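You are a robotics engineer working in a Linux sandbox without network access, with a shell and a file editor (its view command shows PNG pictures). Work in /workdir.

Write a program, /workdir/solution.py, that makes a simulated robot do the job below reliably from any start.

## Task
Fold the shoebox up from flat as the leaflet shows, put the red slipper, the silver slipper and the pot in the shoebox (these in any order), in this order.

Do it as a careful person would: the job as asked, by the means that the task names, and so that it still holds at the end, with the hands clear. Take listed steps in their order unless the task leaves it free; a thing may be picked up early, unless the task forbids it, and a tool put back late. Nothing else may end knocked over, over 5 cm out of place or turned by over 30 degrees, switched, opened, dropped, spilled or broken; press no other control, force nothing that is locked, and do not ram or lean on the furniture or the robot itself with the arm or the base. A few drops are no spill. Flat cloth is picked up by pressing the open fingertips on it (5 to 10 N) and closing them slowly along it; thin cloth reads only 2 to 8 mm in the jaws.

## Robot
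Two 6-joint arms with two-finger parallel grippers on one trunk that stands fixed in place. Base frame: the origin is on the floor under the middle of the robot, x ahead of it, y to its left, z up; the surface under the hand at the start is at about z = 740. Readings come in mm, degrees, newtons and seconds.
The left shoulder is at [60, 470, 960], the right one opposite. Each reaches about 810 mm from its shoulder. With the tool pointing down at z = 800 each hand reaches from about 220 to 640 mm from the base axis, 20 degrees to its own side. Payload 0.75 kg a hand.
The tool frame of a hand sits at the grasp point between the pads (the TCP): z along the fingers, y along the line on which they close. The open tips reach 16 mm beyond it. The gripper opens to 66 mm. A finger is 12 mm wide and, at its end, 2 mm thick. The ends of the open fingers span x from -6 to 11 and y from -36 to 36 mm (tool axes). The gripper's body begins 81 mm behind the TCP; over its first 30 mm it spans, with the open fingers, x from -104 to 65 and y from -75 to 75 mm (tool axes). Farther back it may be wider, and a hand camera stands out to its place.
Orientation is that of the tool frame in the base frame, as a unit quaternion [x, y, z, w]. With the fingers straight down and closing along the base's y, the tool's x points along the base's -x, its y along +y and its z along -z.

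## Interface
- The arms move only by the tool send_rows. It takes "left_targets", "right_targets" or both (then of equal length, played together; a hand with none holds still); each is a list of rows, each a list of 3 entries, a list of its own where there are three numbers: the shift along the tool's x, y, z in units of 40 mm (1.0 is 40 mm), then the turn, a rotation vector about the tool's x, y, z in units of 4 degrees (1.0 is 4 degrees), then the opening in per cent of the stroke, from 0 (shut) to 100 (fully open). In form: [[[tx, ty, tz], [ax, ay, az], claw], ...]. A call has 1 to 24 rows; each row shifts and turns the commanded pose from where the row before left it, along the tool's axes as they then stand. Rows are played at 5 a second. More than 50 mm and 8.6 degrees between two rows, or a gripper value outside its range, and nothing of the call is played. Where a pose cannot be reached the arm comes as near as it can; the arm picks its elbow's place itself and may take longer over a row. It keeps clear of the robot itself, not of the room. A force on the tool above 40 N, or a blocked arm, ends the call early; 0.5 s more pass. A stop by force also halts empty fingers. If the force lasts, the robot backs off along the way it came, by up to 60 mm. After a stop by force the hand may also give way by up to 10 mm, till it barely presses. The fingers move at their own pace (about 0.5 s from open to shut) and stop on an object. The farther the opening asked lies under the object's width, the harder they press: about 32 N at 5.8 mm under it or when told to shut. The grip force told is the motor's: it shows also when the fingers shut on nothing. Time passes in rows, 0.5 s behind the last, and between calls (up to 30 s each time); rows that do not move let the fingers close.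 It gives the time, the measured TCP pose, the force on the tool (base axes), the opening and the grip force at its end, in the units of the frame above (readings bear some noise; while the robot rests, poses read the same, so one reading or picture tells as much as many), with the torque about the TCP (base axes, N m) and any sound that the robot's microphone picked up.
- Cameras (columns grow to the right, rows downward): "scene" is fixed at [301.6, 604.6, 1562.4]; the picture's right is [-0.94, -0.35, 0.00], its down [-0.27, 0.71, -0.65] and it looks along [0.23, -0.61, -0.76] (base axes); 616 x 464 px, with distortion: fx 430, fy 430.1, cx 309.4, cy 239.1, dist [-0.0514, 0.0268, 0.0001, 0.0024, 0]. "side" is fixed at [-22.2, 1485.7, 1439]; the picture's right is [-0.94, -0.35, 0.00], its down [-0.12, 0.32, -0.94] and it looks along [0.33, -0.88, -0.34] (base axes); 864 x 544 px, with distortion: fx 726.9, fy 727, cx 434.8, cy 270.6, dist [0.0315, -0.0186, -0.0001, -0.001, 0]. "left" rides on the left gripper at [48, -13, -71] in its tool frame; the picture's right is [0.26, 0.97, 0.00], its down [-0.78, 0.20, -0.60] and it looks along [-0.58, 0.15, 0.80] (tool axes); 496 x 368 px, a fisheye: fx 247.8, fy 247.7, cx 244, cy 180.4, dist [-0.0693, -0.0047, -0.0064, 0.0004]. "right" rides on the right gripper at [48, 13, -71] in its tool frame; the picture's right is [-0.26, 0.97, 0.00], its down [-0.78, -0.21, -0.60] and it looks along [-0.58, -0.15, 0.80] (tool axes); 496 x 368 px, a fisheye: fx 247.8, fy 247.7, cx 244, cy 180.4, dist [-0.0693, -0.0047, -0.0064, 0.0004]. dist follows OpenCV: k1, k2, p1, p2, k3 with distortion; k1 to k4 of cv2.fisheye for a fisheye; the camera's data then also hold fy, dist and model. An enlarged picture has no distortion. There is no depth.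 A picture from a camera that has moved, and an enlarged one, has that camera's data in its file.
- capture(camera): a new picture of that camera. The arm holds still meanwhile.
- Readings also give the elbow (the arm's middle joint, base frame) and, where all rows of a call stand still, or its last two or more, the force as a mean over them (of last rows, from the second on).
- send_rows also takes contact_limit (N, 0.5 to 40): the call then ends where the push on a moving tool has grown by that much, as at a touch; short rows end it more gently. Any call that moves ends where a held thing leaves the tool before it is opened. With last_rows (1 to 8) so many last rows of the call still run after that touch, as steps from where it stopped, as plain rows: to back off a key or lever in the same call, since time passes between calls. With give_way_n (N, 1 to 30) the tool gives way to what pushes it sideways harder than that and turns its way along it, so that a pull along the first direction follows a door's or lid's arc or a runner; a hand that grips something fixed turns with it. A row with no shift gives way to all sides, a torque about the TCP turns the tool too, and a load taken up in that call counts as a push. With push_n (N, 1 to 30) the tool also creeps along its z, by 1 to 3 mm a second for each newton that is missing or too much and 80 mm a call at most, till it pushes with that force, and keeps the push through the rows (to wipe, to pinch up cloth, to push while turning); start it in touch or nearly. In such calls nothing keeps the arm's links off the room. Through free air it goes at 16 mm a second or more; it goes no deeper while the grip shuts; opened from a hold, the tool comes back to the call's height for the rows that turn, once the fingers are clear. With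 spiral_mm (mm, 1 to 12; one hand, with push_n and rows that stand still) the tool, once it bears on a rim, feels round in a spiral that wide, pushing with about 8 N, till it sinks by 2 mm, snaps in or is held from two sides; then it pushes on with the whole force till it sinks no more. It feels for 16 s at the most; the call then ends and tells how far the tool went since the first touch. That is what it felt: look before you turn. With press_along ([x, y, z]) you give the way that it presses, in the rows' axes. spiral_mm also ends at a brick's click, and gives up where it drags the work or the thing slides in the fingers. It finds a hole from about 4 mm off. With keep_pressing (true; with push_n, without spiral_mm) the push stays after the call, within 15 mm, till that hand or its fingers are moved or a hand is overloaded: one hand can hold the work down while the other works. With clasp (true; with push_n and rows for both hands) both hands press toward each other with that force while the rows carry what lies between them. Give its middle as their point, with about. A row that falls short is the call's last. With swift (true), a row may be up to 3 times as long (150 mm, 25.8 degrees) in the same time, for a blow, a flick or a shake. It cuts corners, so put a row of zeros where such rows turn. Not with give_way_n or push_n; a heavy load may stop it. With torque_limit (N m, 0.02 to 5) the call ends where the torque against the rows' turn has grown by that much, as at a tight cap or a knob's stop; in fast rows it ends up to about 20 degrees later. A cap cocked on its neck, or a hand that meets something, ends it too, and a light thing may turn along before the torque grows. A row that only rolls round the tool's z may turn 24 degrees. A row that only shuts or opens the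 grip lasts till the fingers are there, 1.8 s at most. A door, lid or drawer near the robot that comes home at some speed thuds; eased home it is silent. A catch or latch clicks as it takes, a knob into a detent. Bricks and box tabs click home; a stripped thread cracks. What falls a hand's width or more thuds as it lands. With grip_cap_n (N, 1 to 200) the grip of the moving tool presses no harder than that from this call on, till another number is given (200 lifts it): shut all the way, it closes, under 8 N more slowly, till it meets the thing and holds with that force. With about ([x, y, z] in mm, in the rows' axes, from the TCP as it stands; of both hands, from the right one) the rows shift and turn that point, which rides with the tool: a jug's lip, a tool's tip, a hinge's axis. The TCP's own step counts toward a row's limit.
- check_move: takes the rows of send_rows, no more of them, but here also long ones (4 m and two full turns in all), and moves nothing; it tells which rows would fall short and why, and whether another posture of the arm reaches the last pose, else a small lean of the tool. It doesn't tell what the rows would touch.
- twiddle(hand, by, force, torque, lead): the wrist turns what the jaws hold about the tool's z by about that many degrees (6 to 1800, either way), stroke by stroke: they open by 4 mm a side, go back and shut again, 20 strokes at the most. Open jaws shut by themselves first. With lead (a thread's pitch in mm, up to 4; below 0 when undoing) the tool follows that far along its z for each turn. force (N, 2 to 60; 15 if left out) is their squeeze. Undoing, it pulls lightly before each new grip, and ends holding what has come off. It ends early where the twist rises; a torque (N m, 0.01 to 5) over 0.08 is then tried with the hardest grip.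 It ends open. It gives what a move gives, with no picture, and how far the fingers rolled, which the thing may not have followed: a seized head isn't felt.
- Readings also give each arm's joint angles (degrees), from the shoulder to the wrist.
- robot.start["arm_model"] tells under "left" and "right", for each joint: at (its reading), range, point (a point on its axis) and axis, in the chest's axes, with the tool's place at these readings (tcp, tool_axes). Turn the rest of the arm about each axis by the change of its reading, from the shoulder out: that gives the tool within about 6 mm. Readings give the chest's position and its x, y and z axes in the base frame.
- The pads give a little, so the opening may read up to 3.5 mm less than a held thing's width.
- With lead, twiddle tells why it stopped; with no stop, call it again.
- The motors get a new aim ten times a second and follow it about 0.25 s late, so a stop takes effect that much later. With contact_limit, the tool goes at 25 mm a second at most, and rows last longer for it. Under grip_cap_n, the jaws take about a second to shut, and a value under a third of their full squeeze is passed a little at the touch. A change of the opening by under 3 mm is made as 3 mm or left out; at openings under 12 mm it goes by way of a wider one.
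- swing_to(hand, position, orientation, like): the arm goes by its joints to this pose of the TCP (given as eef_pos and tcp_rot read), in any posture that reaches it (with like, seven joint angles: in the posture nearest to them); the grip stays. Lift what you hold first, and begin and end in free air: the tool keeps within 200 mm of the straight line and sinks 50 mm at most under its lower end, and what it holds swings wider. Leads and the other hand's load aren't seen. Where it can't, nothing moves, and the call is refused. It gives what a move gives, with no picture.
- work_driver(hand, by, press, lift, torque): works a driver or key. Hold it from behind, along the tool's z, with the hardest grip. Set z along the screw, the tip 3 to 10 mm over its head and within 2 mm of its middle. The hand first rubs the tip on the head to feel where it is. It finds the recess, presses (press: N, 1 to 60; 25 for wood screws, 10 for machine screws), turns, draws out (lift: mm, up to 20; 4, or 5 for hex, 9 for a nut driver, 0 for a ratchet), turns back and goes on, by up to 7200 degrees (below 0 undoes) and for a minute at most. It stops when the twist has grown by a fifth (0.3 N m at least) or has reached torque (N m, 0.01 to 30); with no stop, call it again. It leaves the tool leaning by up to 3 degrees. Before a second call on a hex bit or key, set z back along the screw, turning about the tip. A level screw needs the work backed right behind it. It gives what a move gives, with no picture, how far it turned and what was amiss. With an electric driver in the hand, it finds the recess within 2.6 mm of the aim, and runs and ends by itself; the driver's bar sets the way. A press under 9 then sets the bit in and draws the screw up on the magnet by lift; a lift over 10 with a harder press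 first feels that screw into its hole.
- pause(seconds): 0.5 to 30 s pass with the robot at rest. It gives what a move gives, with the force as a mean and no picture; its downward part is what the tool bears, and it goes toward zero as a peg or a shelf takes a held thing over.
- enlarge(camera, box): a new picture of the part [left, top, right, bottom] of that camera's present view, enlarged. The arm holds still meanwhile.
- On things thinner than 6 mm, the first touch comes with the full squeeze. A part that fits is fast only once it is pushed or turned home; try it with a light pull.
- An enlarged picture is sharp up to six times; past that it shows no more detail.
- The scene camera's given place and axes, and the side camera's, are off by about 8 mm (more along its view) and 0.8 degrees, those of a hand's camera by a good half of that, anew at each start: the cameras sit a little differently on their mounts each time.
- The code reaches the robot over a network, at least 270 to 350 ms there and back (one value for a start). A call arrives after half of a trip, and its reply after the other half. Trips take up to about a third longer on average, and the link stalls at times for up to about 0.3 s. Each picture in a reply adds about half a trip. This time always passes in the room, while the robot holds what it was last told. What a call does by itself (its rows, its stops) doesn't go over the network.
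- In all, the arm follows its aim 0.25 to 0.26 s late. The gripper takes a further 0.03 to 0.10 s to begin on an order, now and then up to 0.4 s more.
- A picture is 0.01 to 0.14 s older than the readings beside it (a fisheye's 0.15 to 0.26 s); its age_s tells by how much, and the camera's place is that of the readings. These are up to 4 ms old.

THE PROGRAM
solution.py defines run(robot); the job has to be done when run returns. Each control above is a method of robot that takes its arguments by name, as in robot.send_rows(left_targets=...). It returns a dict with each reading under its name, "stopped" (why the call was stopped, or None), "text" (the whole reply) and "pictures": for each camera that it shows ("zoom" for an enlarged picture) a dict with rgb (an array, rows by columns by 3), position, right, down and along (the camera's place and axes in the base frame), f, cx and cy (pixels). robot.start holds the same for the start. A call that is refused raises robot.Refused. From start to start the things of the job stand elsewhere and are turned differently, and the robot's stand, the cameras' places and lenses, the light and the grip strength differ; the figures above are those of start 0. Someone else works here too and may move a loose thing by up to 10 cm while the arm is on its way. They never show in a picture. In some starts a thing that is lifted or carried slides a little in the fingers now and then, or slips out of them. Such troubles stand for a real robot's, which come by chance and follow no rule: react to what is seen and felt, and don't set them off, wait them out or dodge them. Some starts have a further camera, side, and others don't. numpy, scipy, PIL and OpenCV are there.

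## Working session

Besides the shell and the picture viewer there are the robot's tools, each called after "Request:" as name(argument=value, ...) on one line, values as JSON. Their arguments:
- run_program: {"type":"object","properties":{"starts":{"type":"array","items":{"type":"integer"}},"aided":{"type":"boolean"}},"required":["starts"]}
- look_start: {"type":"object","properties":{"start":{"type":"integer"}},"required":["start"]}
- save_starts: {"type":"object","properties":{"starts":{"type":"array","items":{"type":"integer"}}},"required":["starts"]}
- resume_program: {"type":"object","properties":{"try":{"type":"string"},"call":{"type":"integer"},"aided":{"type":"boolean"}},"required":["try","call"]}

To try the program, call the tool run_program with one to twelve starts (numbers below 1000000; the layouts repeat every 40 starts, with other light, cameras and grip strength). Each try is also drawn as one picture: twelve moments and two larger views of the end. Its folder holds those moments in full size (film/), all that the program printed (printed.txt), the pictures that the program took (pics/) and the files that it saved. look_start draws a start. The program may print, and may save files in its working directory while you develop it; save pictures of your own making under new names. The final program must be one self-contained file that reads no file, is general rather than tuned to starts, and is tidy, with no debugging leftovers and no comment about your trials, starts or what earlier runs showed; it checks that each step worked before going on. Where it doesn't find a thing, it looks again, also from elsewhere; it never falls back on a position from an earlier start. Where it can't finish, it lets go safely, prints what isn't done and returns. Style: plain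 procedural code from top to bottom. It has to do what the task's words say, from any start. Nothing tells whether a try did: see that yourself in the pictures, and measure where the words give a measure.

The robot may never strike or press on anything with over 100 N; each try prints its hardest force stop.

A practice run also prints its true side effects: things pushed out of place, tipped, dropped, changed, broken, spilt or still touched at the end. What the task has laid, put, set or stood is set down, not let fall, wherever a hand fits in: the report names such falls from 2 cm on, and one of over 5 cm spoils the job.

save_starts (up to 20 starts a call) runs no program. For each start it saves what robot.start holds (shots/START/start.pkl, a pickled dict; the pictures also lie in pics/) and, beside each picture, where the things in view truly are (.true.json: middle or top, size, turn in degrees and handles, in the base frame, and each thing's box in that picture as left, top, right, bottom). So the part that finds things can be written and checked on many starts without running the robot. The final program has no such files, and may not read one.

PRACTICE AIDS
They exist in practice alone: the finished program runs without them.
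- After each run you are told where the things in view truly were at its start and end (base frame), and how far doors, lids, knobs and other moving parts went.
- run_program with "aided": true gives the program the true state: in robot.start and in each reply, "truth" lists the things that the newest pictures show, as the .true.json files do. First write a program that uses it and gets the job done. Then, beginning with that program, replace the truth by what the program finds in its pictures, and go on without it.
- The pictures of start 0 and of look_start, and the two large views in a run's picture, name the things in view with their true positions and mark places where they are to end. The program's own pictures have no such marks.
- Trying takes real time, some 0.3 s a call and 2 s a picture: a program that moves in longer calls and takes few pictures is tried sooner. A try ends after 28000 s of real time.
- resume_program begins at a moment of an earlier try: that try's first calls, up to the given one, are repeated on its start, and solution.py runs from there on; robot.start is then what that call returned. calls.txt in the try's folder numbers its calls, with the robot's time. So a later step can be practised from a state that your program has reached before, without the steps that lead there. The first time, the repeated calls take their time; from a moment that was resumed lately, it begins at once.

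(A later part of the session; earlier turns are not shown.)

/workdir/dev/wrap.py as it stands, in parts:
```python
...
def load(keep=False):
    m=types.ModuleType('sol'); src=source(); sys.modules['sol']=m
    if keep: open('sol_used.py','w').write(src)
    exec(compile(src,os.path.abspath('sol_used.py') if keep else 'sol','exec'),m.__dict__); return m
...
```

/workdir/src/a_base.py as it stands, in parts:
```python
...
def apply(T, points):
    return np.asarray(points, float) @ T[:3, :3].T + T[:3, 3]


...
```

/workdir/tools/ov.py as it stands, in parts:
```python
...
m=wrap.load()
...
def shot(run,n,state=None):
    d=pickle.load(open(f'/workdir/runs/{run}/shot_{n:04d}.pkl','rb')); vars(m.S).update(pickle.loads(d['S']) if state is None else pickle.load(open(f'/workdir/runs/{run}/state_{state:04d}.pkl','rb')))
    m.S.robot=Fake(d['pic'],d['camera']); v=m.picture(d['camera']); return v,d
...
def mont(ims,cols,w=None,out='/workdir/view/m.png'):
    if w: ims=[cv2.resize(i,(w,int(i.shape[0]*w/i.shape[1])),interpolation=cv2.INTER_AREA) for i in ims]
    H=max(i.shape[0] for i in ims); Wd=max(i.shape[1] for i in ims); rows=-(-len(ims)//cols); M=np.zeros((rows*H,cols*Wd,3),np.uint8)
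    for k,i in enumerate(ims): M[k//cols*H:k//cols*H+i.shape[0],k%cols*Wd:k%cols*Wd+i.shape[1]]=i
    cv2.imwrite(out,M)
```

Request:
run_program(starts=[2,10,12,33], aided=true)

```text
start 2: the program ran to its end; ended at 687 s after 370 calls; force stops 0; side effects: shoebox is still touched; picture: runs/037_start2/film.png
truly, at the start (base frame, mm): shoebox middle [344.0, 32.0, 741.0], turned -78.0 degrees; red slipper middle [330.0, 326.0, 758.0], turned -38.0 degrees; shoebox inside top [348.0, 33.0, 742.0], turned -78.0 degrees; silver slipper middle [346.0, -309.0, 758.0], turned 130.0 degrees; pot middle [460.0, -290.0, 759.0], turned -90.0 degrees; shoebox right front ear middle [272.0, -124.0, 741.0], turned to 0.0 degrees (shut 90.0, open 0.0); shoebox right wall top middle [379.0, -129.0, 741.0], turned to 0.0 degrees (shut 90.0, open 0.0); shoebox right outer wall middle [372.0, -99.0, 741.0], turned to 0.0 degrees (shut 90.0, open 0.0); shoebox right inner wall middle [385.0, -159.0, 741.0], turned to 0.0 degrees (shut 90.0, open 0.0); shoebox right back ear middle [474.0, -81.0, 741.0], turned to 0.0 degrees (shut 90.0, open 0.0); shoebox front wall middle [242.0, 10.0, 741.0], turned to 0.0 degrees (shut 90.0, open 0.0); shoebox left front ear middle [214.0, 145.0, 741.0], turned to 0.0 degrees (shut 90.0, open 0.0); shoebox left outer wall middle [316.0, 164.0, 741.0], turned to 0.0 degrees (shut 90.0, open 0.0); shoebox back wall middle [446.0, 54.0, 741.0], turned to 0.0 degrees (shut 90.0, open 0.0); shoebox left wall top middle [309.0, 194.0, 741.0], turned to 0.0 degrees (shut 90.0, open 0.0); shoebox left inner wall middle [303.0, 224.0, 741.0], turned to 0.0 degrees (shut 90.0, open 0.0)
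truly, at the end (base frame, mm): shoebox middle [346.0, 55.0, 741.0], turned -75.0 degrees; red slipper middle [321.0, 370.0, 758.0], turned -38.0 degrees; shoebox inside top [350.0, 56.0, 742.0], turned -75.0 degrees; silver slipper middle [331.0, -358.0, 758.0], turned 129.0 degrees; pot middle [470.0, -318.0, 759.0], turned -89.0 degrees; shoebox front wall middle [245.0, 28.0, 741.0], turned to 0.1 degrees (shut 90.0, open 0.0); shoebox right outer wall middle [381.0, -75.0, 741.0], turned to 0.0 degrees (shut 90.0, open 0.0); shoebox right front ear middle [283.0, -105.0, 741.0], turned to 0.2 degrees (shut 90.0, open 0.0); shoebox right wall top middle [389.0, -105.0, 741.0], turned to 0.6 degrees (shut 90.0, open 0.0); shoebox back wall middle [447.0, 82.0, 744.0], turned to 6.3 degrees (shut 90.0, open 0.0); shoebox left outer wall middle [311.0, 185.0, 741.0], turned to 0.2 degrees (shut 90.0, open 0.0); shoebox right inner wall middle [397.0, -134.0, 741.0], turned to 0.0 degrees (shut 90.0, open 0.0); shoebox left front ear middle [211.0, 161.0, 741.0], turned to 0.2 degrees (shut 90.0, open 0.0); shoebox right back ear middle [482.0, -51.0, 744.0], turned to 0.1 degrees (shut 90.0, open 0.0); shoebox left wall top middle [303.0, 215.0, 741.0], turned to 0.6 degrees (shut 90.0, open 0.0); shoebox left back ear middle [410.0, 215.0, 744.0], turned to 0.1 degrees (shut 90.0, open 0.0)
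truly, parts that move: shoebox right front ear turns from 90 (shut) to 0 (open) degrees: 0 at the start, 0 to 0.2 on the way, 0.2 at the end; shoebox right wall top turns from 90 (shut) to 0 (open) degrees: 0 at the start, -0.1 to 7.3 on the way, 0.6 at the end; shoebox right outer wall turns from 90 (shut) to 0 (open) degrees: 0 at the start, -0.1 to 3.3 on the way, 0 at the end; shoebox right inner wall turns from 90 (shut) to 0 (open) degrees: 0 at the start, 0 to 7.5 on the way, 0 at the end; shoebox right back ear turns from 90 (shut) to 0 (open) degrees: 0 at the start, 0 to 0.1 on the way, 0.1 at the end; shoebox front wall turns from 90 (shut) to 0 (open) degrees: 0 at the start, 0 to 11 on the way, 0.1 at the end; shoebox left front ear turns from 90 (shut) to 0 (open) degrees: 0 at the start, 0 to 0.2 on the way, 0.2 at the end; shoebox left outer wall turns from 90 (shut) to 0 (open) degrees: 0 at the start, -0.1 to 0.2 on the way, 0.2 at the end

start 10: the program ran to its end; ended at 671 s after 364 calls; force stops 0; side effects: shoebox is still touched; picture: runs/037_start10/film.png
truly, at the start (base frame, mm): shoebox middle [407.0, -117.0, 741.0], turned -82.0 degrees; red slipper middle [358.0, 235.0, 758.0], turned -75.0 degrees; shoebox inside top [411.0, -116.0, 742.0], turned -82.0 degrees; silver slipper middle [382.0, -381.0, 758.0], turned -74.0 degrees; pot middle [510.0, -390.0, 759.0], turned -90.0 degrees; shoebox left front ear middle [287.0, 6.0, 741.0], turned to 0.0 degrees (shut 90.0, open 0.0); shoebox left outer wall middle [390.0, 16.0, 741.0], turned to 0.0 degrees (shut 90.0, open 0.0); shoebox left wall top middle [386.0, 47.0, 741.0], turned to 0.0 degrees (shut 90.0, open 0.0); shoebox left inner wall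 middle [381.0, 77.0, 741.0], turned to 0.0 degrees (shut 90.0, open 0.0); shoebox front wall middle [304.0, -131.0, 741.0], turned to 0.0 degrees (shut 90.0, open 0.0); shoebox right inner wall middle [433.0, -311.0, 741.0], turned to 0.0 degrees (shut 90.0, open 0.0); shoebox right wall top middle [429.0, -281.0, 741.0], turned to 0.0 degrees (shut 90.0, open 0.0); shoebox right outer wall middle [425.0, -250.0, 741.0], turned to 0.0 degrees (shut 90.0, open 0.0); shoebox right front ear middle [324.0, -267.0, 741.0], turned to 0.0 degrees (shut 90.0, open 0.0); shoebox left back ear middle [491.0, 33.0, 741.0], turned to 0.0 degrees (shut 90.0, open 0.0); shoebox right back ear middle [528.0, -240.0, 741.0], turned to 0.0 degrees (shut 90.0, open 0.0)
truly, at the end (base frame, mm): shoebox middle [359.0, -54.0, 741.0], turned -103.0 degrees; red slipper middle [384.0, 313.0, 758.0], turned -75.0 degrees; shoebox inside top [363.0, -55.0, 742.0], turned -103.0 degrees; silver slipper middle [313.0, -426.0, 758.0], turned -73.0 degrees; pot middle [510.0, -390.0, 759.0], turned -90.0 degrees; shoebox front wall middle [257.0, -31.0, 741.0], turned to 0.2 degrees (shut 90.0, open 0.0); shoebox left outer wall middle [389.0, 77.0, 741.0], turned to 0.0 degrees (shut 90.0, open 0.0); shoebox left front ear middle [289.0, 103.0, 741.0], turned to 0.0 degrees (shut 90.0, open 0.0); shoebox left wall top middle [396.0, 107.0, 741.0], turned to 0.6 degrees (shut 90.0, open 0.0); shoebox back wall middle [461.0, -78.0, 741.0], turned to 0.6 degrees (shut 90.0, open 0.0); shoebox right outer wall middle [328.0, -185.0, 741.0], turned to 0.3 degrees (shut 90.0, open 0.0); shoebox left inner wall middle [403.0, 136.0, 741.0], turned to -0.1 degrees (shut 90.0, open 0.0); shoebox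 right front ear middle [227.0, -165.0, 741.0], turned to 0.3 degrees (shut 90.0, open 0.0); shoebox left back ear middle [490.0, 56.0, 741.0], turned to 0.1 degrees (shut 90.0, open 0.0); shoebox right wall top middle [322.0, -216.0, 741.0], turned to 0.5 degrees (shut 90.0, open 0.0); shoebox right back ear middle [428.0, -212.0, 741.0], turned to 0.1 degrees (shut 90.0, open 0.0)
truly, parts that move: shoebox left front ear turns from 90 (shut) to 0 (open) degrees: 0 at the start, 0 to 0.1 on the way, 0 at the end; shoebox left outer wall turns from 90 (shut) to 0 (open) degrees: 0 at the start, -0.1 to 0.1 on the way, 0 at the end; shoebox left wall top turns from 90 (shut) to 0 (open) degrees: 0 at the start, 0 to 1.1 on the way, 0.6 at the end; shoebox left inner wall turns from 90 (shut) to 0 (open) degrees: 0 at the start, -0.1 to 0 on the way, -0.1 at the end; shoebox front wall turns from 90 (shut) to 0 (open) degrees: 0 at the start, 0 to 12 on the way, 0.2 at the end; shoebox right inner wall turns from 90 (shut) to 0 (open) degrees: 0 at the start, 0 to 7.9 on the way, 0 at the end; shoebox right wall top turns from 90 (shut) to 0 (open) degrees: 0 at the start, -0.1 to 7.6 on the way, 0.5 at the end; shoebox right outer wall turns from 90 (shut) to 0 (open) degrees: 0 at the start, -0.1 to 1.8 on the way, 0.3 at the end

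start 12: the program ran to its end; ended at 656 s after 364 calls; force stops 0; side effects: shoebox is still touched; picture: runs/037_start12/film.png
truly, at the start (base frame, mm): shoebox middle [380.0, -85.0, 741.0], turned -60.0 degrees; red slipper middle [428.0, 271.0, 758.0], turned -75.0 degrees; shoebox inside top [383.0, -83.0, 742.0], turned -60.0 degrees; silver slipper middle [335.0, -339.0, 758.0], turned -92.0 degrees; pot middle [506.0, -345.0, 759.0], turned -84.0 degrees; shoebox left outer wall middle [313.0, 32.0, 741.0], turned to 0.0 degrees (shut 90.0, open 0.0); shoebox left wall top middle [297.0, 58.0, 741.0], turned to 0.0 degrees (shut 90.0, open 0.0); shoebox left back ear middle [400.0, 86.0, 741.0], turned to 0.0 degrees (shut 90.0, open 0.0); shoebox left inner wall middle [282.0, 85.0, 741.0], turned to 0.0 degrees (shut 90.0, open 0.0); shoebox left front ear middle [222.0, -17.0, 741.0], turned to 0.0 degrees (shut 90.0, open 0.0); shoebox back wall middle [470.0, -33.0, 741.0], turned to 0.0 degrees (shut 90.0, open 0.0); shoebox right front ear middle [359.0, -256.0, 741.0], turned to 0.0 degrees (shut 90.0, open 0.0); shoebox right inner wall middle [477.0, -255.0, 741.0], turned to 0.0 degrees (shut 90.0, open 0.0); shoebox front wall middle [289.0, -137.0, 741.0], turned to 0.0 degrees (shut 90.0, open 0.0); shoebox right wall top middle [462.0, -228.0, 741.0], turned to 0.0 degrees (shut 90.0, open 0.0); shoebox right outer wall middle [446.0, -202.0, 741.0], turned to 0.0 degrees (shut 90.0, open 0.0)
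truly, at the end (base frame, mm): shoebox middle [355.0, -54.0, 741.0], turned -103.0 degrees; red slipper middle [471.0, 355.0, 758.0], turned -75.0 degrees; shoebox inside top [358.0, -55.0, 742.0], turned -103.0 degrees; silver slipper middle [310.0, -392.0, 758.0], turned -91.0 degrees; pot middle [506.0, -345.0, 759.0], turned -84.0 degrees; shoebox front wall middle [253.0, -31.0, 741.0], turned to 0.1 degrees (shut 90.0, open 0.0); shoebox left outer wall middle [385.0, 77.0, 741.0], turned to 0.0 degrees (shut 90.0, open 0.0); shoebox left front ear middle [285.0, 103.0, 741.0], turned to 0.2 degrees (shut 90.0, open 0.0); shoebox left wall top middle [392.0, 107.0, 741.0], turned to 0.4 degrees (shut 90.0, open 0.0); shoebox back wall middle [456.0, -78.0, 743.0], turned to 3.1 degrees (shut 90.0, open 0.0); shoebox right outer wall middle [324.0, -185.0, 741.0], turned to 0.0 degrees (shut 90.0, open 0.0); shoebox left inner wall middle [399.0, 136.0, 741.0], turned to -0.0 degrees (shut 90.0, open 0.0); shoebox right front ear middle [223.0, -165.0, 741.0], turned to 0.0 degrees (shut 90.0, open 0.0); shoebox left back ear middle [486.0, 57.0, 743.0], turned to 0.2 degrees (shut 90.0, open 0.0); shoebox right wall top middle [317.0, -215.0, 741.0], turned to 0.8 degrees (shut 90.0, open 0.0); shoebox right back ear middle [424.0, -212.0, 742.0], turned to 0.1 degrees (shut 90.0, open 0.0)
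truly, parts that move: shoebox left outer wall turns from 90 (shut) to 0 (open) degrees: 0 at the start, -0.1 to 0.4 on the way, 0 at the end; shoebox left wall top turns from 90 (shut) to 0 (open) degrees: 0 at the start, -0.2 to 0.5 on the way, 0.4 at the end; shoebox left back ear turns from 90 (shut) to 0 (open) degrees: 0 at the start, 0 to 0.3 on the way, 0.2 at the end; shoebox left inner wall turns from 90 (shut) to 0 (open) degrees: 0 at the start, 0 to 0.3 on the way, -0 at the end; shoebox left front ear turns from 90 (shut) to 0 (open) degrees: 0 at the start, 0 to 0.3 on the way, 0.2 at the end; shoebox back wall turns from 90 (shut) to 0 (open) degrees: 0 at the start, 0 to 17.9 on the way, 3.1 at the end; shoebox right front ear turns from 90 (shut) to 0 (open) degrees: 0 at the start, 0 to 0.1 on the way, 0 at the end; shoebox right inner wall turns from 90 (shut) to 0 (open) degrees: 0 at the start, 0 to 7.9 on the way, 0 at the end

start 33: the program ran to its end; ended at 676 s after 362 calls; force stops 6, the hardest at 42 N; side effects: shoebox is still touched; picture: runs/037_start33/film.png
truly, at the start (base frame, mm): shoebox middle [410.0, -52.0, 741.0], turned -84.0 degrees; red slipper middle [387.0, 236.0, 758.0], turned -94.0 degrees; shoebox inside top [414.0, -52.0, 742.0], turned -84.0 degrees; silver slipper middle [392.0, -346.0, 758.0], turned -74.0 degrees; pot middle [575.0, -335.0, 759.0], turned -74.0 degrees; shoebox left outer wall middle [396.0, 82.0, 741.0], turned to 0.0 degrees (shut 90.0, open 0.0); shoebox right inner wall middle [429.0, -247.0, 741.0], turned to 0.0 degrees (shut 90.0, open 0.0); shoebox left wall top middle [393.0, 112.0, 741.0], turned to 0.0 degrees (shut 90.0, open 0.0); shoebox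 left front ear middle [293.0, 74.0, 741.0], turned to 0.0 degrees (shut 90.0, open 0.0); shoebox left inner wall middle [390.0, 142.0, 741.0], turned to 0.0 degrees (shut 90.0, open 0.0); shoebox right wall top middle [426.0, -217.0, 741.0], turned to 0.0 degrees (shut 90.0, open 0.0); shoebox right front ear middle [321.0, -200.0, 741.0], turned to 0.0 degrees (shut 90.0, open 0.0); shoebox right outer wall middle [423.0, -186.0, 741.0], turned to 0.0 degrees (shut 90.0, open 0.0); shoebox left back ear middle [498.0, 95.0, 741.0], turned to 0.0 degrees (shut 90.0, open 0.0); shoebox front wall middle [306.0, -63.0, 741.0], turned to 0.0 degrees (shut 90.0, open 0.0); shoebox right back ear middle [526.0, -179.0, 741.0], turned to 0.0 degrees (shut 90.0, open 0.0)
truly, at the end (base frame, mm): shoebox middle [356.0, -54.0, 741.0], turned -104.0 degrees; red slipper middle [415.0, 325.0, 758.0], turned -94.0 degrees; shoebox inside top [360.0, -55.0, 742.0], turned -104.0 degrees; silver slipper middle [392.0, -346.0, 758.0], turned -74.0 degrees; pot middle [575.0, -335.0, 759.0], turned -74.0 degrees; shoebox front wall middle [254.0, -29.0, 741.0], turned to 0.2 degrees (shut 90.0, open 0.0); shoebox left outer wall middle [388.0, 77.0, 741.0], turned to 0.0 degrees (shut 90.0, open 0.0); shoebox left front ear middle [288.0, 104.0, 741.0], turned to 0.2 degrees (shut 90.0, open 0.0); shoebox left wall top middle [395.0, 107.0, 741.0], turned to 0.6 degrees (shut 90.0, open 0.0); shoebox back wall middle [458.0, -78.0, 744.0], turned to 5.5 degrees (shut 90.0, open 0.0); shoebox right outer wall middle [325.0, -185.0, 741.0], turned to 0.2 degrees (shut 90.0, open 0.0); shoebox left inner wall middle [402.0, 136.0, 741.0], turned to -0.0 degrees (shut 90.0, open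 0.0); shoebox right front ear middle [224.0, -164.0, 741.0], turned to 0.3 degrees (shut 90.0, open 0.0); shoebox left back ear middle [488.0, 56.0, 744.0], turned to 0.2 degrees (shut 90.0, open 0.0); shoebox right wall top middle [317.0, -215.0, 741.0], turned to 0.9 degrees (shut 90.0, open 0.0); shoebox right back ear middle [424.0, -212.0, 744.0], turned to 0.1 degrees (shut 90.0, open 0.0)
truly, parts that move: shoebox left outer wall turns from 90 (shut) to 0 (open) degrees: 0 at the start, -0.1 to 0.5 on the way, 0 at the end; shoebox right inner wall turns from 90 (shut) to 0 (open) degrees: 0 at the start, 0 to 6.1 on the way, 0 at the end; shoebox left wall top turns from 90 (shut) to 0 (open) degrees: 0 at the start, 0 to 0.8 on the way, 0.6 at the end; shoebox left front ear turns from 90 (shut) to 0 (open) degrees: 0 at the start, 0 to 0.4 on the way, 0.2 at the end; shoebox left inner wall turns from 90 (shut) to 0 (open) degrees: 0 at the start, 0 to 0 on the way, -0 at the end; shoebox right wall top turns from 90 (shut) to 0 (open) degrees: 0 at the start, 0 to 5.7 on the way, 0.9 at the end; shoebox right front ear turns from 90 (shut) to 0 (open) degrees: 0 at the start, 0 to 0.3 on the way, 0.3 at the end; shoebox right outer wall turns from 90 (shut) to 0 (open) degrees: 0 at the start, -0.1 to 2.3 on the way, 0.2 at the end
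```

```bash
cd /workdir; for s in 2 10 12 33; do echo "== $s"; grep RES runs/037_start$s/log.txt | sed -E 's/RES //; s/ +/ /g; s/\[ /[/; s/ t[0-9]+$//; s/\(o6[0-9]\)//g; s/-0\.0/0/g' | cut -c1-110; done; python3 - <<'EOF'
import pickle,re
D=pickle.load(open('/workdir/runs/037_start2/plat.pkl','rb')); print(D[0][4][:600])
EOF
```

```text
== 2
margin [28.2 -53.6] left [349.2 28.2 11.8]
BW B8 OK 0 3.2 0.9 0.8(o59) 9.8 16.7(o59) tip -6,15 rest 0.8 [-2.4 1. 1.3]
BW C10 OK 0.7 4.0 3.5 3.5 10.0 16.4 tip -6,12 rest 2.4 [-2.4 1. 0.9]
BW B12 OK 1.6 4.9 4.3 4.2 13.5 20.4(o59) tip -6,15 rest 4.4 [-1. 0.6 0.6]
BW C7 OK 3.4 6.7 6.3 6.3 14.1 20.8 tip -5,13 rest 6.3 [-0.6 0.6 0.3]
margin [-21.4 31.1] right [369.8 30.5 19.9]
FW B8 OK 0.0 3.0 1.0 1.0 3.4 11.0 tip -4,11 rest 0 [1.6 1. 0.3]
FW C10 BAD 0 0.0 0.0 0.0 1.1 1.1 tip -17,19 rest 1.1 [2.2 0.8 0.8]
FW B12 OK 0 0.0 0.0 0.0 1.5 8.2 tip -4,11 rest 0 [1.6 0.4 1. ]
FW C7 BAD 0 0.3 0.3 0.3 1.8 0.1 tip -12,18 rest 0.1 [0.4 0.2 0.2]
margin [21.] right [375.2 32.8 22. ]
ROW B8 OK 0.9 0.4 1.3 1.3 5.6(o59) 14.5 tip -5,14 rest 1.1 [0.4 1. 0.3]
ROW C10 OK 0.0 0.6 1.2 1.2 5.9 14.8 tip -5,15 rest 1.5 [-0.2 0.4 0.2]
ROW B12 OK -0.1 0.4 1.2 1.2 6.1 14.7 tip -4,15 rest 1.1 [0. 1. 0.3]
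ROW C7 OK 0.0 0.3 1.3 1.3 7.9 15.8 tip -4,16 rest 1.3 [0.2 0.6 0. ]
margin [31.8 -74.1] left [358.3 47.6 11.8]
BW B8 OK 5.1 8.3 7.5 7.5(o59) 18.1(o56) 24.6(o56) tip -9,16 rest 7.8 [-2. 0.8 0.9]
BW C10 OK 5.5 8.7 8.8 8.8 18.0 24.9 tip -9,15 rest 8.8 [-2. 0.8 0.7]
BW B12 OK 6.2 9.4 9.6 9.5(o59) 18.3(o59) 26.0(o59) tip -10,15 rest 9.5 [-1.6 0.4 0.6]
BW C7 OK 6.4 9.7 9.8 9.7 17.8 25.0 tip -8,14 rest 9.4 [-1. 0.8 0.7]
== 10
margin [-81.7 30.1] right [362.7 -90.4 0.9]
BW B8 OK 0.1 3.1 0.9 0.8(o56) 8.3(o57) 14.7(o57) tip -8,14 rest 0 [-3.4 -1.4 -1.1]
BW C10 OK 0 3.1 0.9 0.8 5.1 12.9 tip -7,13 rest 0 [-2.2 -1.2 -1.5]
BW B12 OK 0 3.1 0.9 0.9(o57) 7.1(o57) 14.5(o57) tip -7,14 rest 0.0 [-2.6 -1.4 -1.2]
BW C7 OK 0 3.2 0.9 0.9 5.7 13.4 tip -5,13 rest 0 [-1.2 -0.6 -0.6]
margin [29.6 2.9] left [390.9 -31.7 -9.2]
FW B8 OK 0.1 3.2 0.9 0.9 3.9 11.4 tip -2,11 rest 0 [0.2 -0.2 -0.2]
FW C10 OK 0 2.9 0.9 0.8 3.7 12.0 tip -4,12 rest 0 [1.8 -0.6 -0.5]
FW B12 OK 0 2.8 1.0 1.0 3.8 10.9 tip -2,11 rest 0 [0.2 0. -0.1]
FW C7 OK 0 2.6 1.0 1.0 3.7 11.2 tip -2,12 rest 0 [0.4 -0.2 -0.1]
margin [32.6] right [393.5 -32.6 -10.1]
ROW B8 OK 0.8 2.9 2.6 2.5 7.0 15.3 tip -4,14 rest 1.7 [0. 0.4 -0. ]
ROW C10 OK 0.0 2.5 2.4 2.3 6.9 15.2 tip -4,15 rest 1.7 [0.4 0.6 0.1]
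ROW B12 OK 0.0 2.6 2.5 2.4(o59) 6.1 14.5 tip -4,14 rest 1.7 [0.2 0.4 0.1]
ROW C7 OK -0.1 2.7 2.5 2.5 6.7 15.5 tip -4,15 rest 1.7 [0.4 0.2 0.3]
margin [-74.1 29.7] right [361.6 -49.4 -10. ]
BW B8 OK 0.1 3.0 0.9 0.9(o57) 7.9(o57) 14.3(o57) tip -7,14 rest 0 [-2.4 -1. -1.2]
BW C10 OK 0 3.4 0.8 0.8 6.9 14.3 tip -6,14 rest 0 [-1.4 -1. -0.8]
BW B12 OK 0 3.3 0.9 0.9(o57) 8.5(o57) 15.7(o57) tip -7,16 rest 0 [-1.8 -0.8 -0.8]
BW C7 OK 0 3.3 2.4 2.4 8.4 15.6 tip -5,14 rest 1.4 [-0.2 0. -0.1]
== 12
margin [-72.4 29.5] right [357.5 -93.2 4.3]
BW B8 OK 0.1 3.0 0.9 0.9 6.5 12.9 tip -7,13 rest 0 [-2.8 -1.4 -1.2]
BW C10 OK 0 3.3 0.9 0.8 5.3 12.4 tip -7,12 rest 0 [-2.4 -1.4 -1.4]
BW B12 OK 0 3.1 0.9 0.8(o59) 7.7 14.4 tip -6,14 rest 0.0 [-2. -1.4 -1.1]
BW C7 OK 0 3.0 2.3 2.3 8.0 14.7 tip -5,13 rest 0.9 [-1.2 -1. -0.8]
margin [28.3 5. ] left [391.5 -35.1 -8.5]
FW B8 OK 0.1 3.2 0.9 0.9 3.6 11.8 tip -4,11 rest 0 [1. -0.2 -0.1]
FW C10 OK 0 3.0 0.9 0.9 4.6 12.4 tip -5,11 rest 0 [1.2 -0.8 -0.2]
FW B12 OK 0 2.8 1.0 1.0(o59) 4.5 11.2 tip -4,10 rest 0 [0.6 0. 0. ]
FW C7 OK 0 2.9 1.0 1.0 4.0 10.5 tip -3,9 rest 0 [0.2 0. 0.1]
margin [32.2] right [395. -35.5 -8.7]
ROW B8 OK 0.8 3.1 2.6 2.6 6.9 15.5 tip -5,15 rest 1.5 [0.4 0.8 0.4]
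ROW C10 OK 0.0 2.5 2.4 2.4 6.8 14.9 tip -5,14 rest 1.7 [0.2 0.6 0. ]
ROW B12 OK 0.0 2.4 2.2 2.1(o58) 5.6(o59) 14.6(o56) tip -6,14 rest 0.8 [1. 1.8 0.4]
ROW C7 OK 0.0 2.2 2.2 2.2 5.8 14.9 tip -4,14 rest 1.5 [0. 0.2 0.1]
margin [-71.4 29.4] right [360.1 -49.2 -9.3]
BW B8 OK 1.1 3.9 3.1 3.0 9.6 15.1 tip -8,13 rest 1.6 [-2.6 -1.2 -1.2]
BW C10 OK 0.6 3.5 3.5 3.5 8.5 16.1 tip -7,13 rest 2.2 [-2. -1. -0.8]
BW B12 OK 1.3 4.2 4.1 4.1(o59) 10.7 17.9 tip -7,15 rest 3.3 [-1.2 -0.8 -0.7]
BW C7 OK 2.0 4.8 4.8 4.8 10.4 17.8 tip -5,14 rest 4.3 [-0.2 0. 0. ]
== 33
margin [-93.1 27.4] right [376.7 -69.1 -7.4]
BW B8 OK 0.0 2.9 1.0 0.9(o59) 8.0 14.2 tip -7,14 rest 0 [-2.6 -0.8 -1.3]
BW C10 OK 0 3.3 0.9 0.8 7.7 14.4 tip -5,14 rest 0 [-2. -1.2 -1. ]
BW B12 OK 0 3.1 1.2 1.1(o58) 9.6(o58) 17.7(o58) tip -5,18 rest 1.9 [-1.4 -0.8 -0.9]
BW C7 OK 1.8 5.1 4.5 4.5 11.3 17.6 tip -6,14 rest 4.0 [-1.6 -0.6 -0.9]
margin [28. -16.4] left [400.6 -11.6 -18. ]
FW B8 OK 0.1 3.0 0.9 0.9 4.4 12.6 tip -5,11 rest 0 [1.4 -1.2 -0.6]
FW C10 OK 0 3.0 0.9 0.9 4.4 12.9 tip -6,12 rest 0 [2.6 -0.8 -0.9]
FW B12 OK 0 2.9 1.0 0.9 4.8(o59) 11.9(o59) tip -4,11 rest 0 [1.4 -0.6 -0.7]
FW C7 OK 0 3.2 0.9 0.9 4.1 12.0 tip -3,11 rest 0.0 [0.6 0. -0.3]
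margin [27.5] right [406.7 -14.1 -20.4]
ROW B8 OK 1.0 3.4 2.6 2.2(o40) 2.9(o33) 11.6(o30) tip -13,11 rest 1.4 [4.6 10. 0.3]
ROW C10 OK 0.0 3.2 2.3 2.3 4.4 10.9 tip -2,11 rest 2.1 [0.6 -0.4 -0.2]
ROW B12 BAD 0.0 0.3(o59) 0.8 0.5(o0) 0.5(o0) 0.5(o0) tip -43,26 rest 0.5 [0.4 -0.2 0.1]
ROW C7 OK 0.0 1.3 1.5 1.5 3.2 11.8 tip -3,12 rest 1.9 [0.2 0.4 0. ]
margin [-72.7 30. ] right [360.4 -47. -10.7]
BW B8 OK 3.9 7.0 5.6 5.5(o56) 12.0(o56) 19.8(o56) tip -8,15 rest 4.8 [-2.2 -0.6 -0.9]
BW C10 OK 3.7 6.8 6.7 6.6 14.0 19.9 tip -7,14 rest 6.3 [-1.2 -0.4 -0.6]
BW B12 OK 4.4 7.4 7.4 7.3(o57) 15.5(o57) 23.2(o57) tip -8,16 rest 7.2 [-1. -0.6 -0.5]
BW C7 OK 5.0 8.2 8.2 8.2 15.0 23.4 tip -8,16 rest 8.1 [-1. -0.8 -0.6]
left hand would fall short: row 3 (row 3: the arm would meet the robot's body; short by 77.0 mm and 0.0 degrees; no clear posture reaches the last pose from here)
```

```bash
cd /workdir; f(){ grep -n "$2" -B$3 runs/$1/log.txt | head -$4 | sed -E 's/^[0-9]+[-:]//; s/ +/ /g; s/\[ /[/g' | cut -c1-150; }; f 037_start2 'RES FW C10' 20 21; f 037_start2 'RES ROW C10' 9 10; grep STOP runs/037_start33/log.txt | sed -E 's/ +/ /g' | cut -c1-170; python3 - <<'EOF'
import pickle,re,sys
sys.path.insert(0,'/workdir/tools')
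from ov import *
for s in (2,33):
  D=pickle.load(open(f'/workdir/runs/037_start{s}/plat.pkl','rb')); out={}
  for y,lean,roll,T1,t in D:
    r=re.findall(r'row (\d): ([^;]*); short by ([\d.]+)',t); r3=[x for x in r if x[0]=='3']
    hull=m.apply(T1,m.HAND_HULL); 
    sh=float(r3[0][2]) if r3 else 0
    mine=np.maximum(hull[:,0]+sh-m.PLATFORM_X,hull[:,2]-m.PLATFORM_Z).min()
    out.setdefault((y,lean),[]).append(f'{170+sh:.0f}({mine:.0f})'+('' if r3 and 'body' in r3[0][1] and len(r)==1 else '?'))
  for k,v in out.items(): print(s,k,*v)
EOF
```

```text
#156 328s R[-2 1 1] F[-14 -12 13] o63.6/5 
#157 330s R[-0 1 1] F[-14 -15 14] o61.8/0 FW=3 
#158 333s R[0 0 -1] F[5 8 -4] o65.8/0 [365_35_20.1] FW=1 
#159 335s R[-0 1 2] F[-2 0 0] o66.0/1 
#160 341s R[-0 0 1] F[-3 -2 0] o62.8/2 [366_36_20.2] 
#161 344s R[-1 0 -4] F[-7 -5 -6] o63.2/4 FW=3 
#162 346s R[-2 0 -3] F[-8 -4 -7] o63.2/4 [366_36_20.4] FW=11 
#163 347s R[3 2 2] F[3 4 -4] o66.0/0 
#164 348s R[1 -0 -1] F[-0 0 -5] o66.0/0 
RES FW B8 OK 0.0(o66) 3.0(o62) 1.0(o66) 1.0(o63) 3.4(o63) 11.0(o63) tip -4,11 rest -0.0 [1.6 1. 0.3] t22
#165 352s R[-0 -0 -1] F[0 -1 -6] o66.0/0 
#166 353s R[2 2 1] F[-0 -0 3] o62.0/0 
#167 355s R[-4 1 1] F[-17 -15 17] o64.0/7 
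#168 358s R[0 2 1] F[-10 -8 9] o61.2/0 [366_36_20.5] 
#169 360s R[0 0 -1] F[5 8 -4] o66.0/0 [366_36_20.7] 
#170 362s R[-1 2 2] F[-14 -12 12] o66.0/0 [366_36_20.6] 
#171 365s R[5 3 1] F[0 1 -5] o66.0/0 [368_37_21.2] FW=1 
#172 367s R[12 4 6] F[-0 -0 -6] o66.0/0 
#173 368s R[6 4 6] F[4 6 -3] o66.0/0 
#174 370s R[0 -1 -2] F[-1 -1 -5] o66.0/0 
RES FW C10 BAD -0.0(o66) 0.0(o61) 0.0(o66) 0.0(o66) 1.1(o66) 1.1(o66) tip -17,19 rest 1.1 [2.2 0.8 0.8] t15
#217 472s R[0 3 1] F[-5 -5 2] o62.0/0 
#218 474s R[3 -4 2] F[-6 -17 12] o63.4/5 
#219 477s R[3 -2 1] F[-4 -15 12] o60.8/0 [369_39_23.0] RWT=1 
#220 479s R[0 -0 -0] F[10 7 -4] o65.8/0 
#221 481s R[1 -2 2] F[-8 -18 14] o66.0/0 
#222 484s R[1 1 -1] F[1 -9 -5] o66.0/1 [370_39_23.2] ROW=2 RIW=1 
#223 486s R[1 2 1] F[2 -9 -4] o66.0/0 RWT=7 RIW=8 
#224 487s R[2 1 2] F[7 4 -4] o66.0/0 ROW=3 RWT=4 RIW=4 
#225 488s R[1 1 -0] F[0 -0 -5] o65.8/0 RWT=1 RIW=1 
RES ROW C10 OK 0.0(o66) 0.6(o61) 1.2(o66) 1.2(o66) 5.9(o66) 14.8(o66) tip -5,15 rest 1.5 [-0.2 0.4 0.2] t15
#196 431s R[-2 -4 1] F[2 4 4] o65.8/0 [408_-17_-20.6] STOP stopped in row 9 (right hand): the force on the tool passed its limit at 40 N (the readings are from 
#199 441s R[ -4 -10 -7] F[1 0 0] o32.8/0 [410_-11_-20.4] BW=4 STOP stopped in row 9 (left hand): the force on the tool passed its limit at 40 N (the readings are from 
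#206 456s R[-2 -5 1] F[-0 -0 5] o66.0/0 [413_-9_-20.4] STOP stopped in row 7 (right hand): the force on the tool passed its limit at 40 N (the readings are from 
#210 464s R[-2 -7 1] F[-6 -7 12] o66.0/1 STOP stopped in row 8 (right hand): the force on the tool passed its limit at 40 N (the readings are from 
#221 488s R[ -4 -10 1] F[2 3 6] o66.0/0 [413_-9_-20.1] STOP stopped in row 9 (right hand): the force on the tool passed its limit at 42 N (the readings are from 
#233 517s R[ -3 -10 1] F[2 3 5] o66.0/0 STOP stopped in row 8 (right hand): the force on the tool passed its limit at 41 N (the readings are from 
2 (150, 0) 247(-6) 246(3) 227(-21) 232(-12) 228(-20) 244(1) 243(-10) 246(-3) 227(-26) 202(-26)
2 (150, 17) 251(-2) 247(3) 227(-20) 232(-12) 236(-11) 239(-5) 251(-2) 249(1) 230(-20) 202(-37)
2 (150, -10) 251(-2) 239(-4) 228(-20) 234(-10) 228(-20) 247(4) 250(-3) 239(-10) 228(-33) 202(-31)
2 (0, 0) 235(-18) 239(-4) 227(-21) 230(-14) 227(-21) 239(-4) 237(-16) 239(-10) 227(-26) 202(-26)
2 (0, 17) 251(-2) 247(3) 227(-20) 231(-13) 235(-12) 239(-5) 251(-2) 249(1) 230(-20) 202(-37)
2 (0, -10) 250(-3) 239(-4) 228(-20) 232(-12) 227(-21) 247(4) 250(-3) 239(-10) 228(-33) 202(-31)
33 (150, 0) 237(-16) 246(3) 227(-21) 232(-12) 230(-18) 244(1) 238(-15) 242(-7) 227(-26) 202(-26)
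33 (150, 17) 252(-1) 246(2) 227(-20) 232(-12) 235(-12) 238(-6) 252(-1) 249(1) 230(-20) 203(-37)
33 (150, -10) 251(-2) 237(-6) 227(-21) 234(-10) 228(-20) 245(2) 252(-1) 239(-10) 228(-33) 202(-31)
33 (0, 0) 237(-16) 237(-6) 225(-23) 228(-16) 227(-21) 238(-5) 238(-15) 239(-10) 228(-26) 202(-26)
33 (0, 17) 254(1) 246(2) 227(-20) 229(-15) 233(-14) 238(-6) 252(-1) 249(1) 230(-20) 202(-37)
33 (0, -10) 249(-4) 237(-6) 227(-21) 230(-14) 227(-21) 245(2) 251(-2) 239(-10) 228(-33) 202(-31)
```

```bash
cd /workdir; grep -n 'capt' runs/035_start39/log.txt | grep -v -E 'calibr|find_blank' | cut -c1-70 | awk '{print $1,$3}' | sed 's/.*#//' | tr '\n' ';'; echo; grep -E '^[<>] do_step' runs/035_start39/log.txt | cut -c1-150; grep -n -E 'pre|roll\(|free|squeeze' runs/032_start39/log.txt | sed -E 's/ +/ /g' | cut -c1-200 | head -14
```

```text
44 run:1230;47 look_down:730;48 run:1230;51 look_down:730;52 run:1230;54 look_down:730;55 clear_the_way:1173;58 look_down:730;59 clear_the_way:1173;62 look_down:730;64 carry:1131;69 carry:1144;74 clear_the_way:1173;77 look_down:730;89 look_at_box:722;96 look_at_box:722;141 look_at_box:722;142 look_at_box:722;209 look_at_box:722;211 look_at_box:722;222 look_at_box:722;231 look_at_box:722;267 look_at_box:722;272 look_at_box:722;328 look_at_box:722;337 look_at_box:722;349 look_at_box:722;350 look_at_box:722;361 look_at_box:722;366 look_at_box:722;378 look_at_box:722;
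> do_step the back wall @77 [411 -17 -1.3] 
< do_step @222 -> None est [388.3   6.7  19.9] [395 8 19.8] BW=88 LBE=-35 RBE=-35
> do_step the front wall @222 [395 8 19.8] BW=88 LBE=-35 RBE=-35
< do_step @328 -> None est [408.1  17.3  24.8] [415 18 24.7] FW=88 BW=87 LFE=-35 LBE=-35 RFE=-35 RBE=-35
> do_step the left front ear @328 [415 18 24.7] FW=88 BW=87 LFE=-35 LBE=-35 RFE=-35 RBE=-35
```

```bash
cd /workdir; sed -E 's/ +/ /g' runs/032_start39/log.txt | grep -E 'ROW|LOW' | cut -c1-220 | head -24; cat > /tmp/a.py <<'EOF'
import sys; sys.path.insert(0,'/workdir/tools')
from ov import *
ims=[]
for n in (96,222,328,337):
    v,d=shot('035_start39',n); ims.append(cv2.resize(v.lens['rgb'][...,::-1].copy(),None,fx=1.3,fy=1.3))
mont(ims,2)
EOF
python3 /tmp/a.py
```

```text
#197 low L[ 2 -1 2] F[-6 7 4] o24 [399, 50] -89/0 FW=86 BW=86 LFE=90 LBE=90 RFE=-36 RBE=-14 LOW=90 LWT=104 LIW=57 ROW=1 
#198 close20 L[0 0 0] F[-4 5 -0] o20 [400, 50] -89/0 FW=86 BW=86 LFE=90 LBE=90 RFE=-36 RBE=-14 LOW=89 LWT=88 LIW=80 ROW=0 STOP stopped in row 3 (left hand): the held thing left the tool; the commanded pose is now the 
#199 close16 L[0 0 0] F[-5 5 0] o14 [400, 50, 743] -90/1 FW=86 BW=86 LFE=90 LBE=90 RFE=-36 RBE=-14 LOW=90 LWT=79 LIW=93 ROW=1 STOP stopped in row 3 (left hand): the held thing left the tool; the commanded pose is now the
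#200 close12 L[0 0 0] F[-4 4 0] o13 [398, 48] -90/0 FW=86 BW=86 LFE=90 LBE=90 RFE=-36 RBE=-14 LOW=90 LWT=76 LIW=97 STOP stopped in row 5 (left hand): the held thing left the tool; the commanded pose is now the 
#201 close8 L[ 1 -3 2] F[ 5 -6 0] o8 [398, 47] -90/0 FW=86 BW=86 LFE=90 LBE=90 RFE=-36 RBE=-14 LOW=90 LWT=86 LIW=94 
#202 close4 L[ 3 -4 8] F[ 7 -8 -6] o6 [399, 49, 745] -90/2 FW=88 BW=86 LFE=90 LBE=90 RFE=-35 RBE=-14 LOW=90 LWT=87 LIW=93 ROW=2 
#203 close0 L[ 3 -5 9] F[ 7 -10 -6] o6 [399, 49, 745] -90/2 FW=88 BW=86 LFE=90 LBE=90 RFE=-35 RBE=-14 LOW=90 LWT=87 LIW=94 ROW=2 
#204 cap left box[399, 49, 746] -90/2 FW=88 BW=86 LFE=90 LBE=90 RBE=-14 LOW=90 LWT=87 LIW=94 ROW=2
#205 open L[ 4 -4 10] F[ 7 -8 -4] o20 [399, 50] -90/0 FW=88 BW=86 LFE=90 LBE=90 RBE=-14 LOW=90 LWT=87 LIW=92 ROW=1 
#206 up L[ 0 -4 10] F[-0 2 -5] o20 [399, 50] -90/0 FW=88 BW=86 LFE=90 LBE=90 RBE=-14 LOW=90 LWT=87 LIW=92 ROW=1 
#207 cap scene box[399, 50, 741] -90/0 FW=88 BW=86 LFE=90 LBE=90 RBE=-14 LOW=90 LWT=87 LIW=92 ROW=1
#208 cap left box[399, 50, 741] -90/0 FW=88 BW=86 LFE=90 LBE=90 RBE=-14 LOW=90 LWT=87 LIW=92 ROW=1
```

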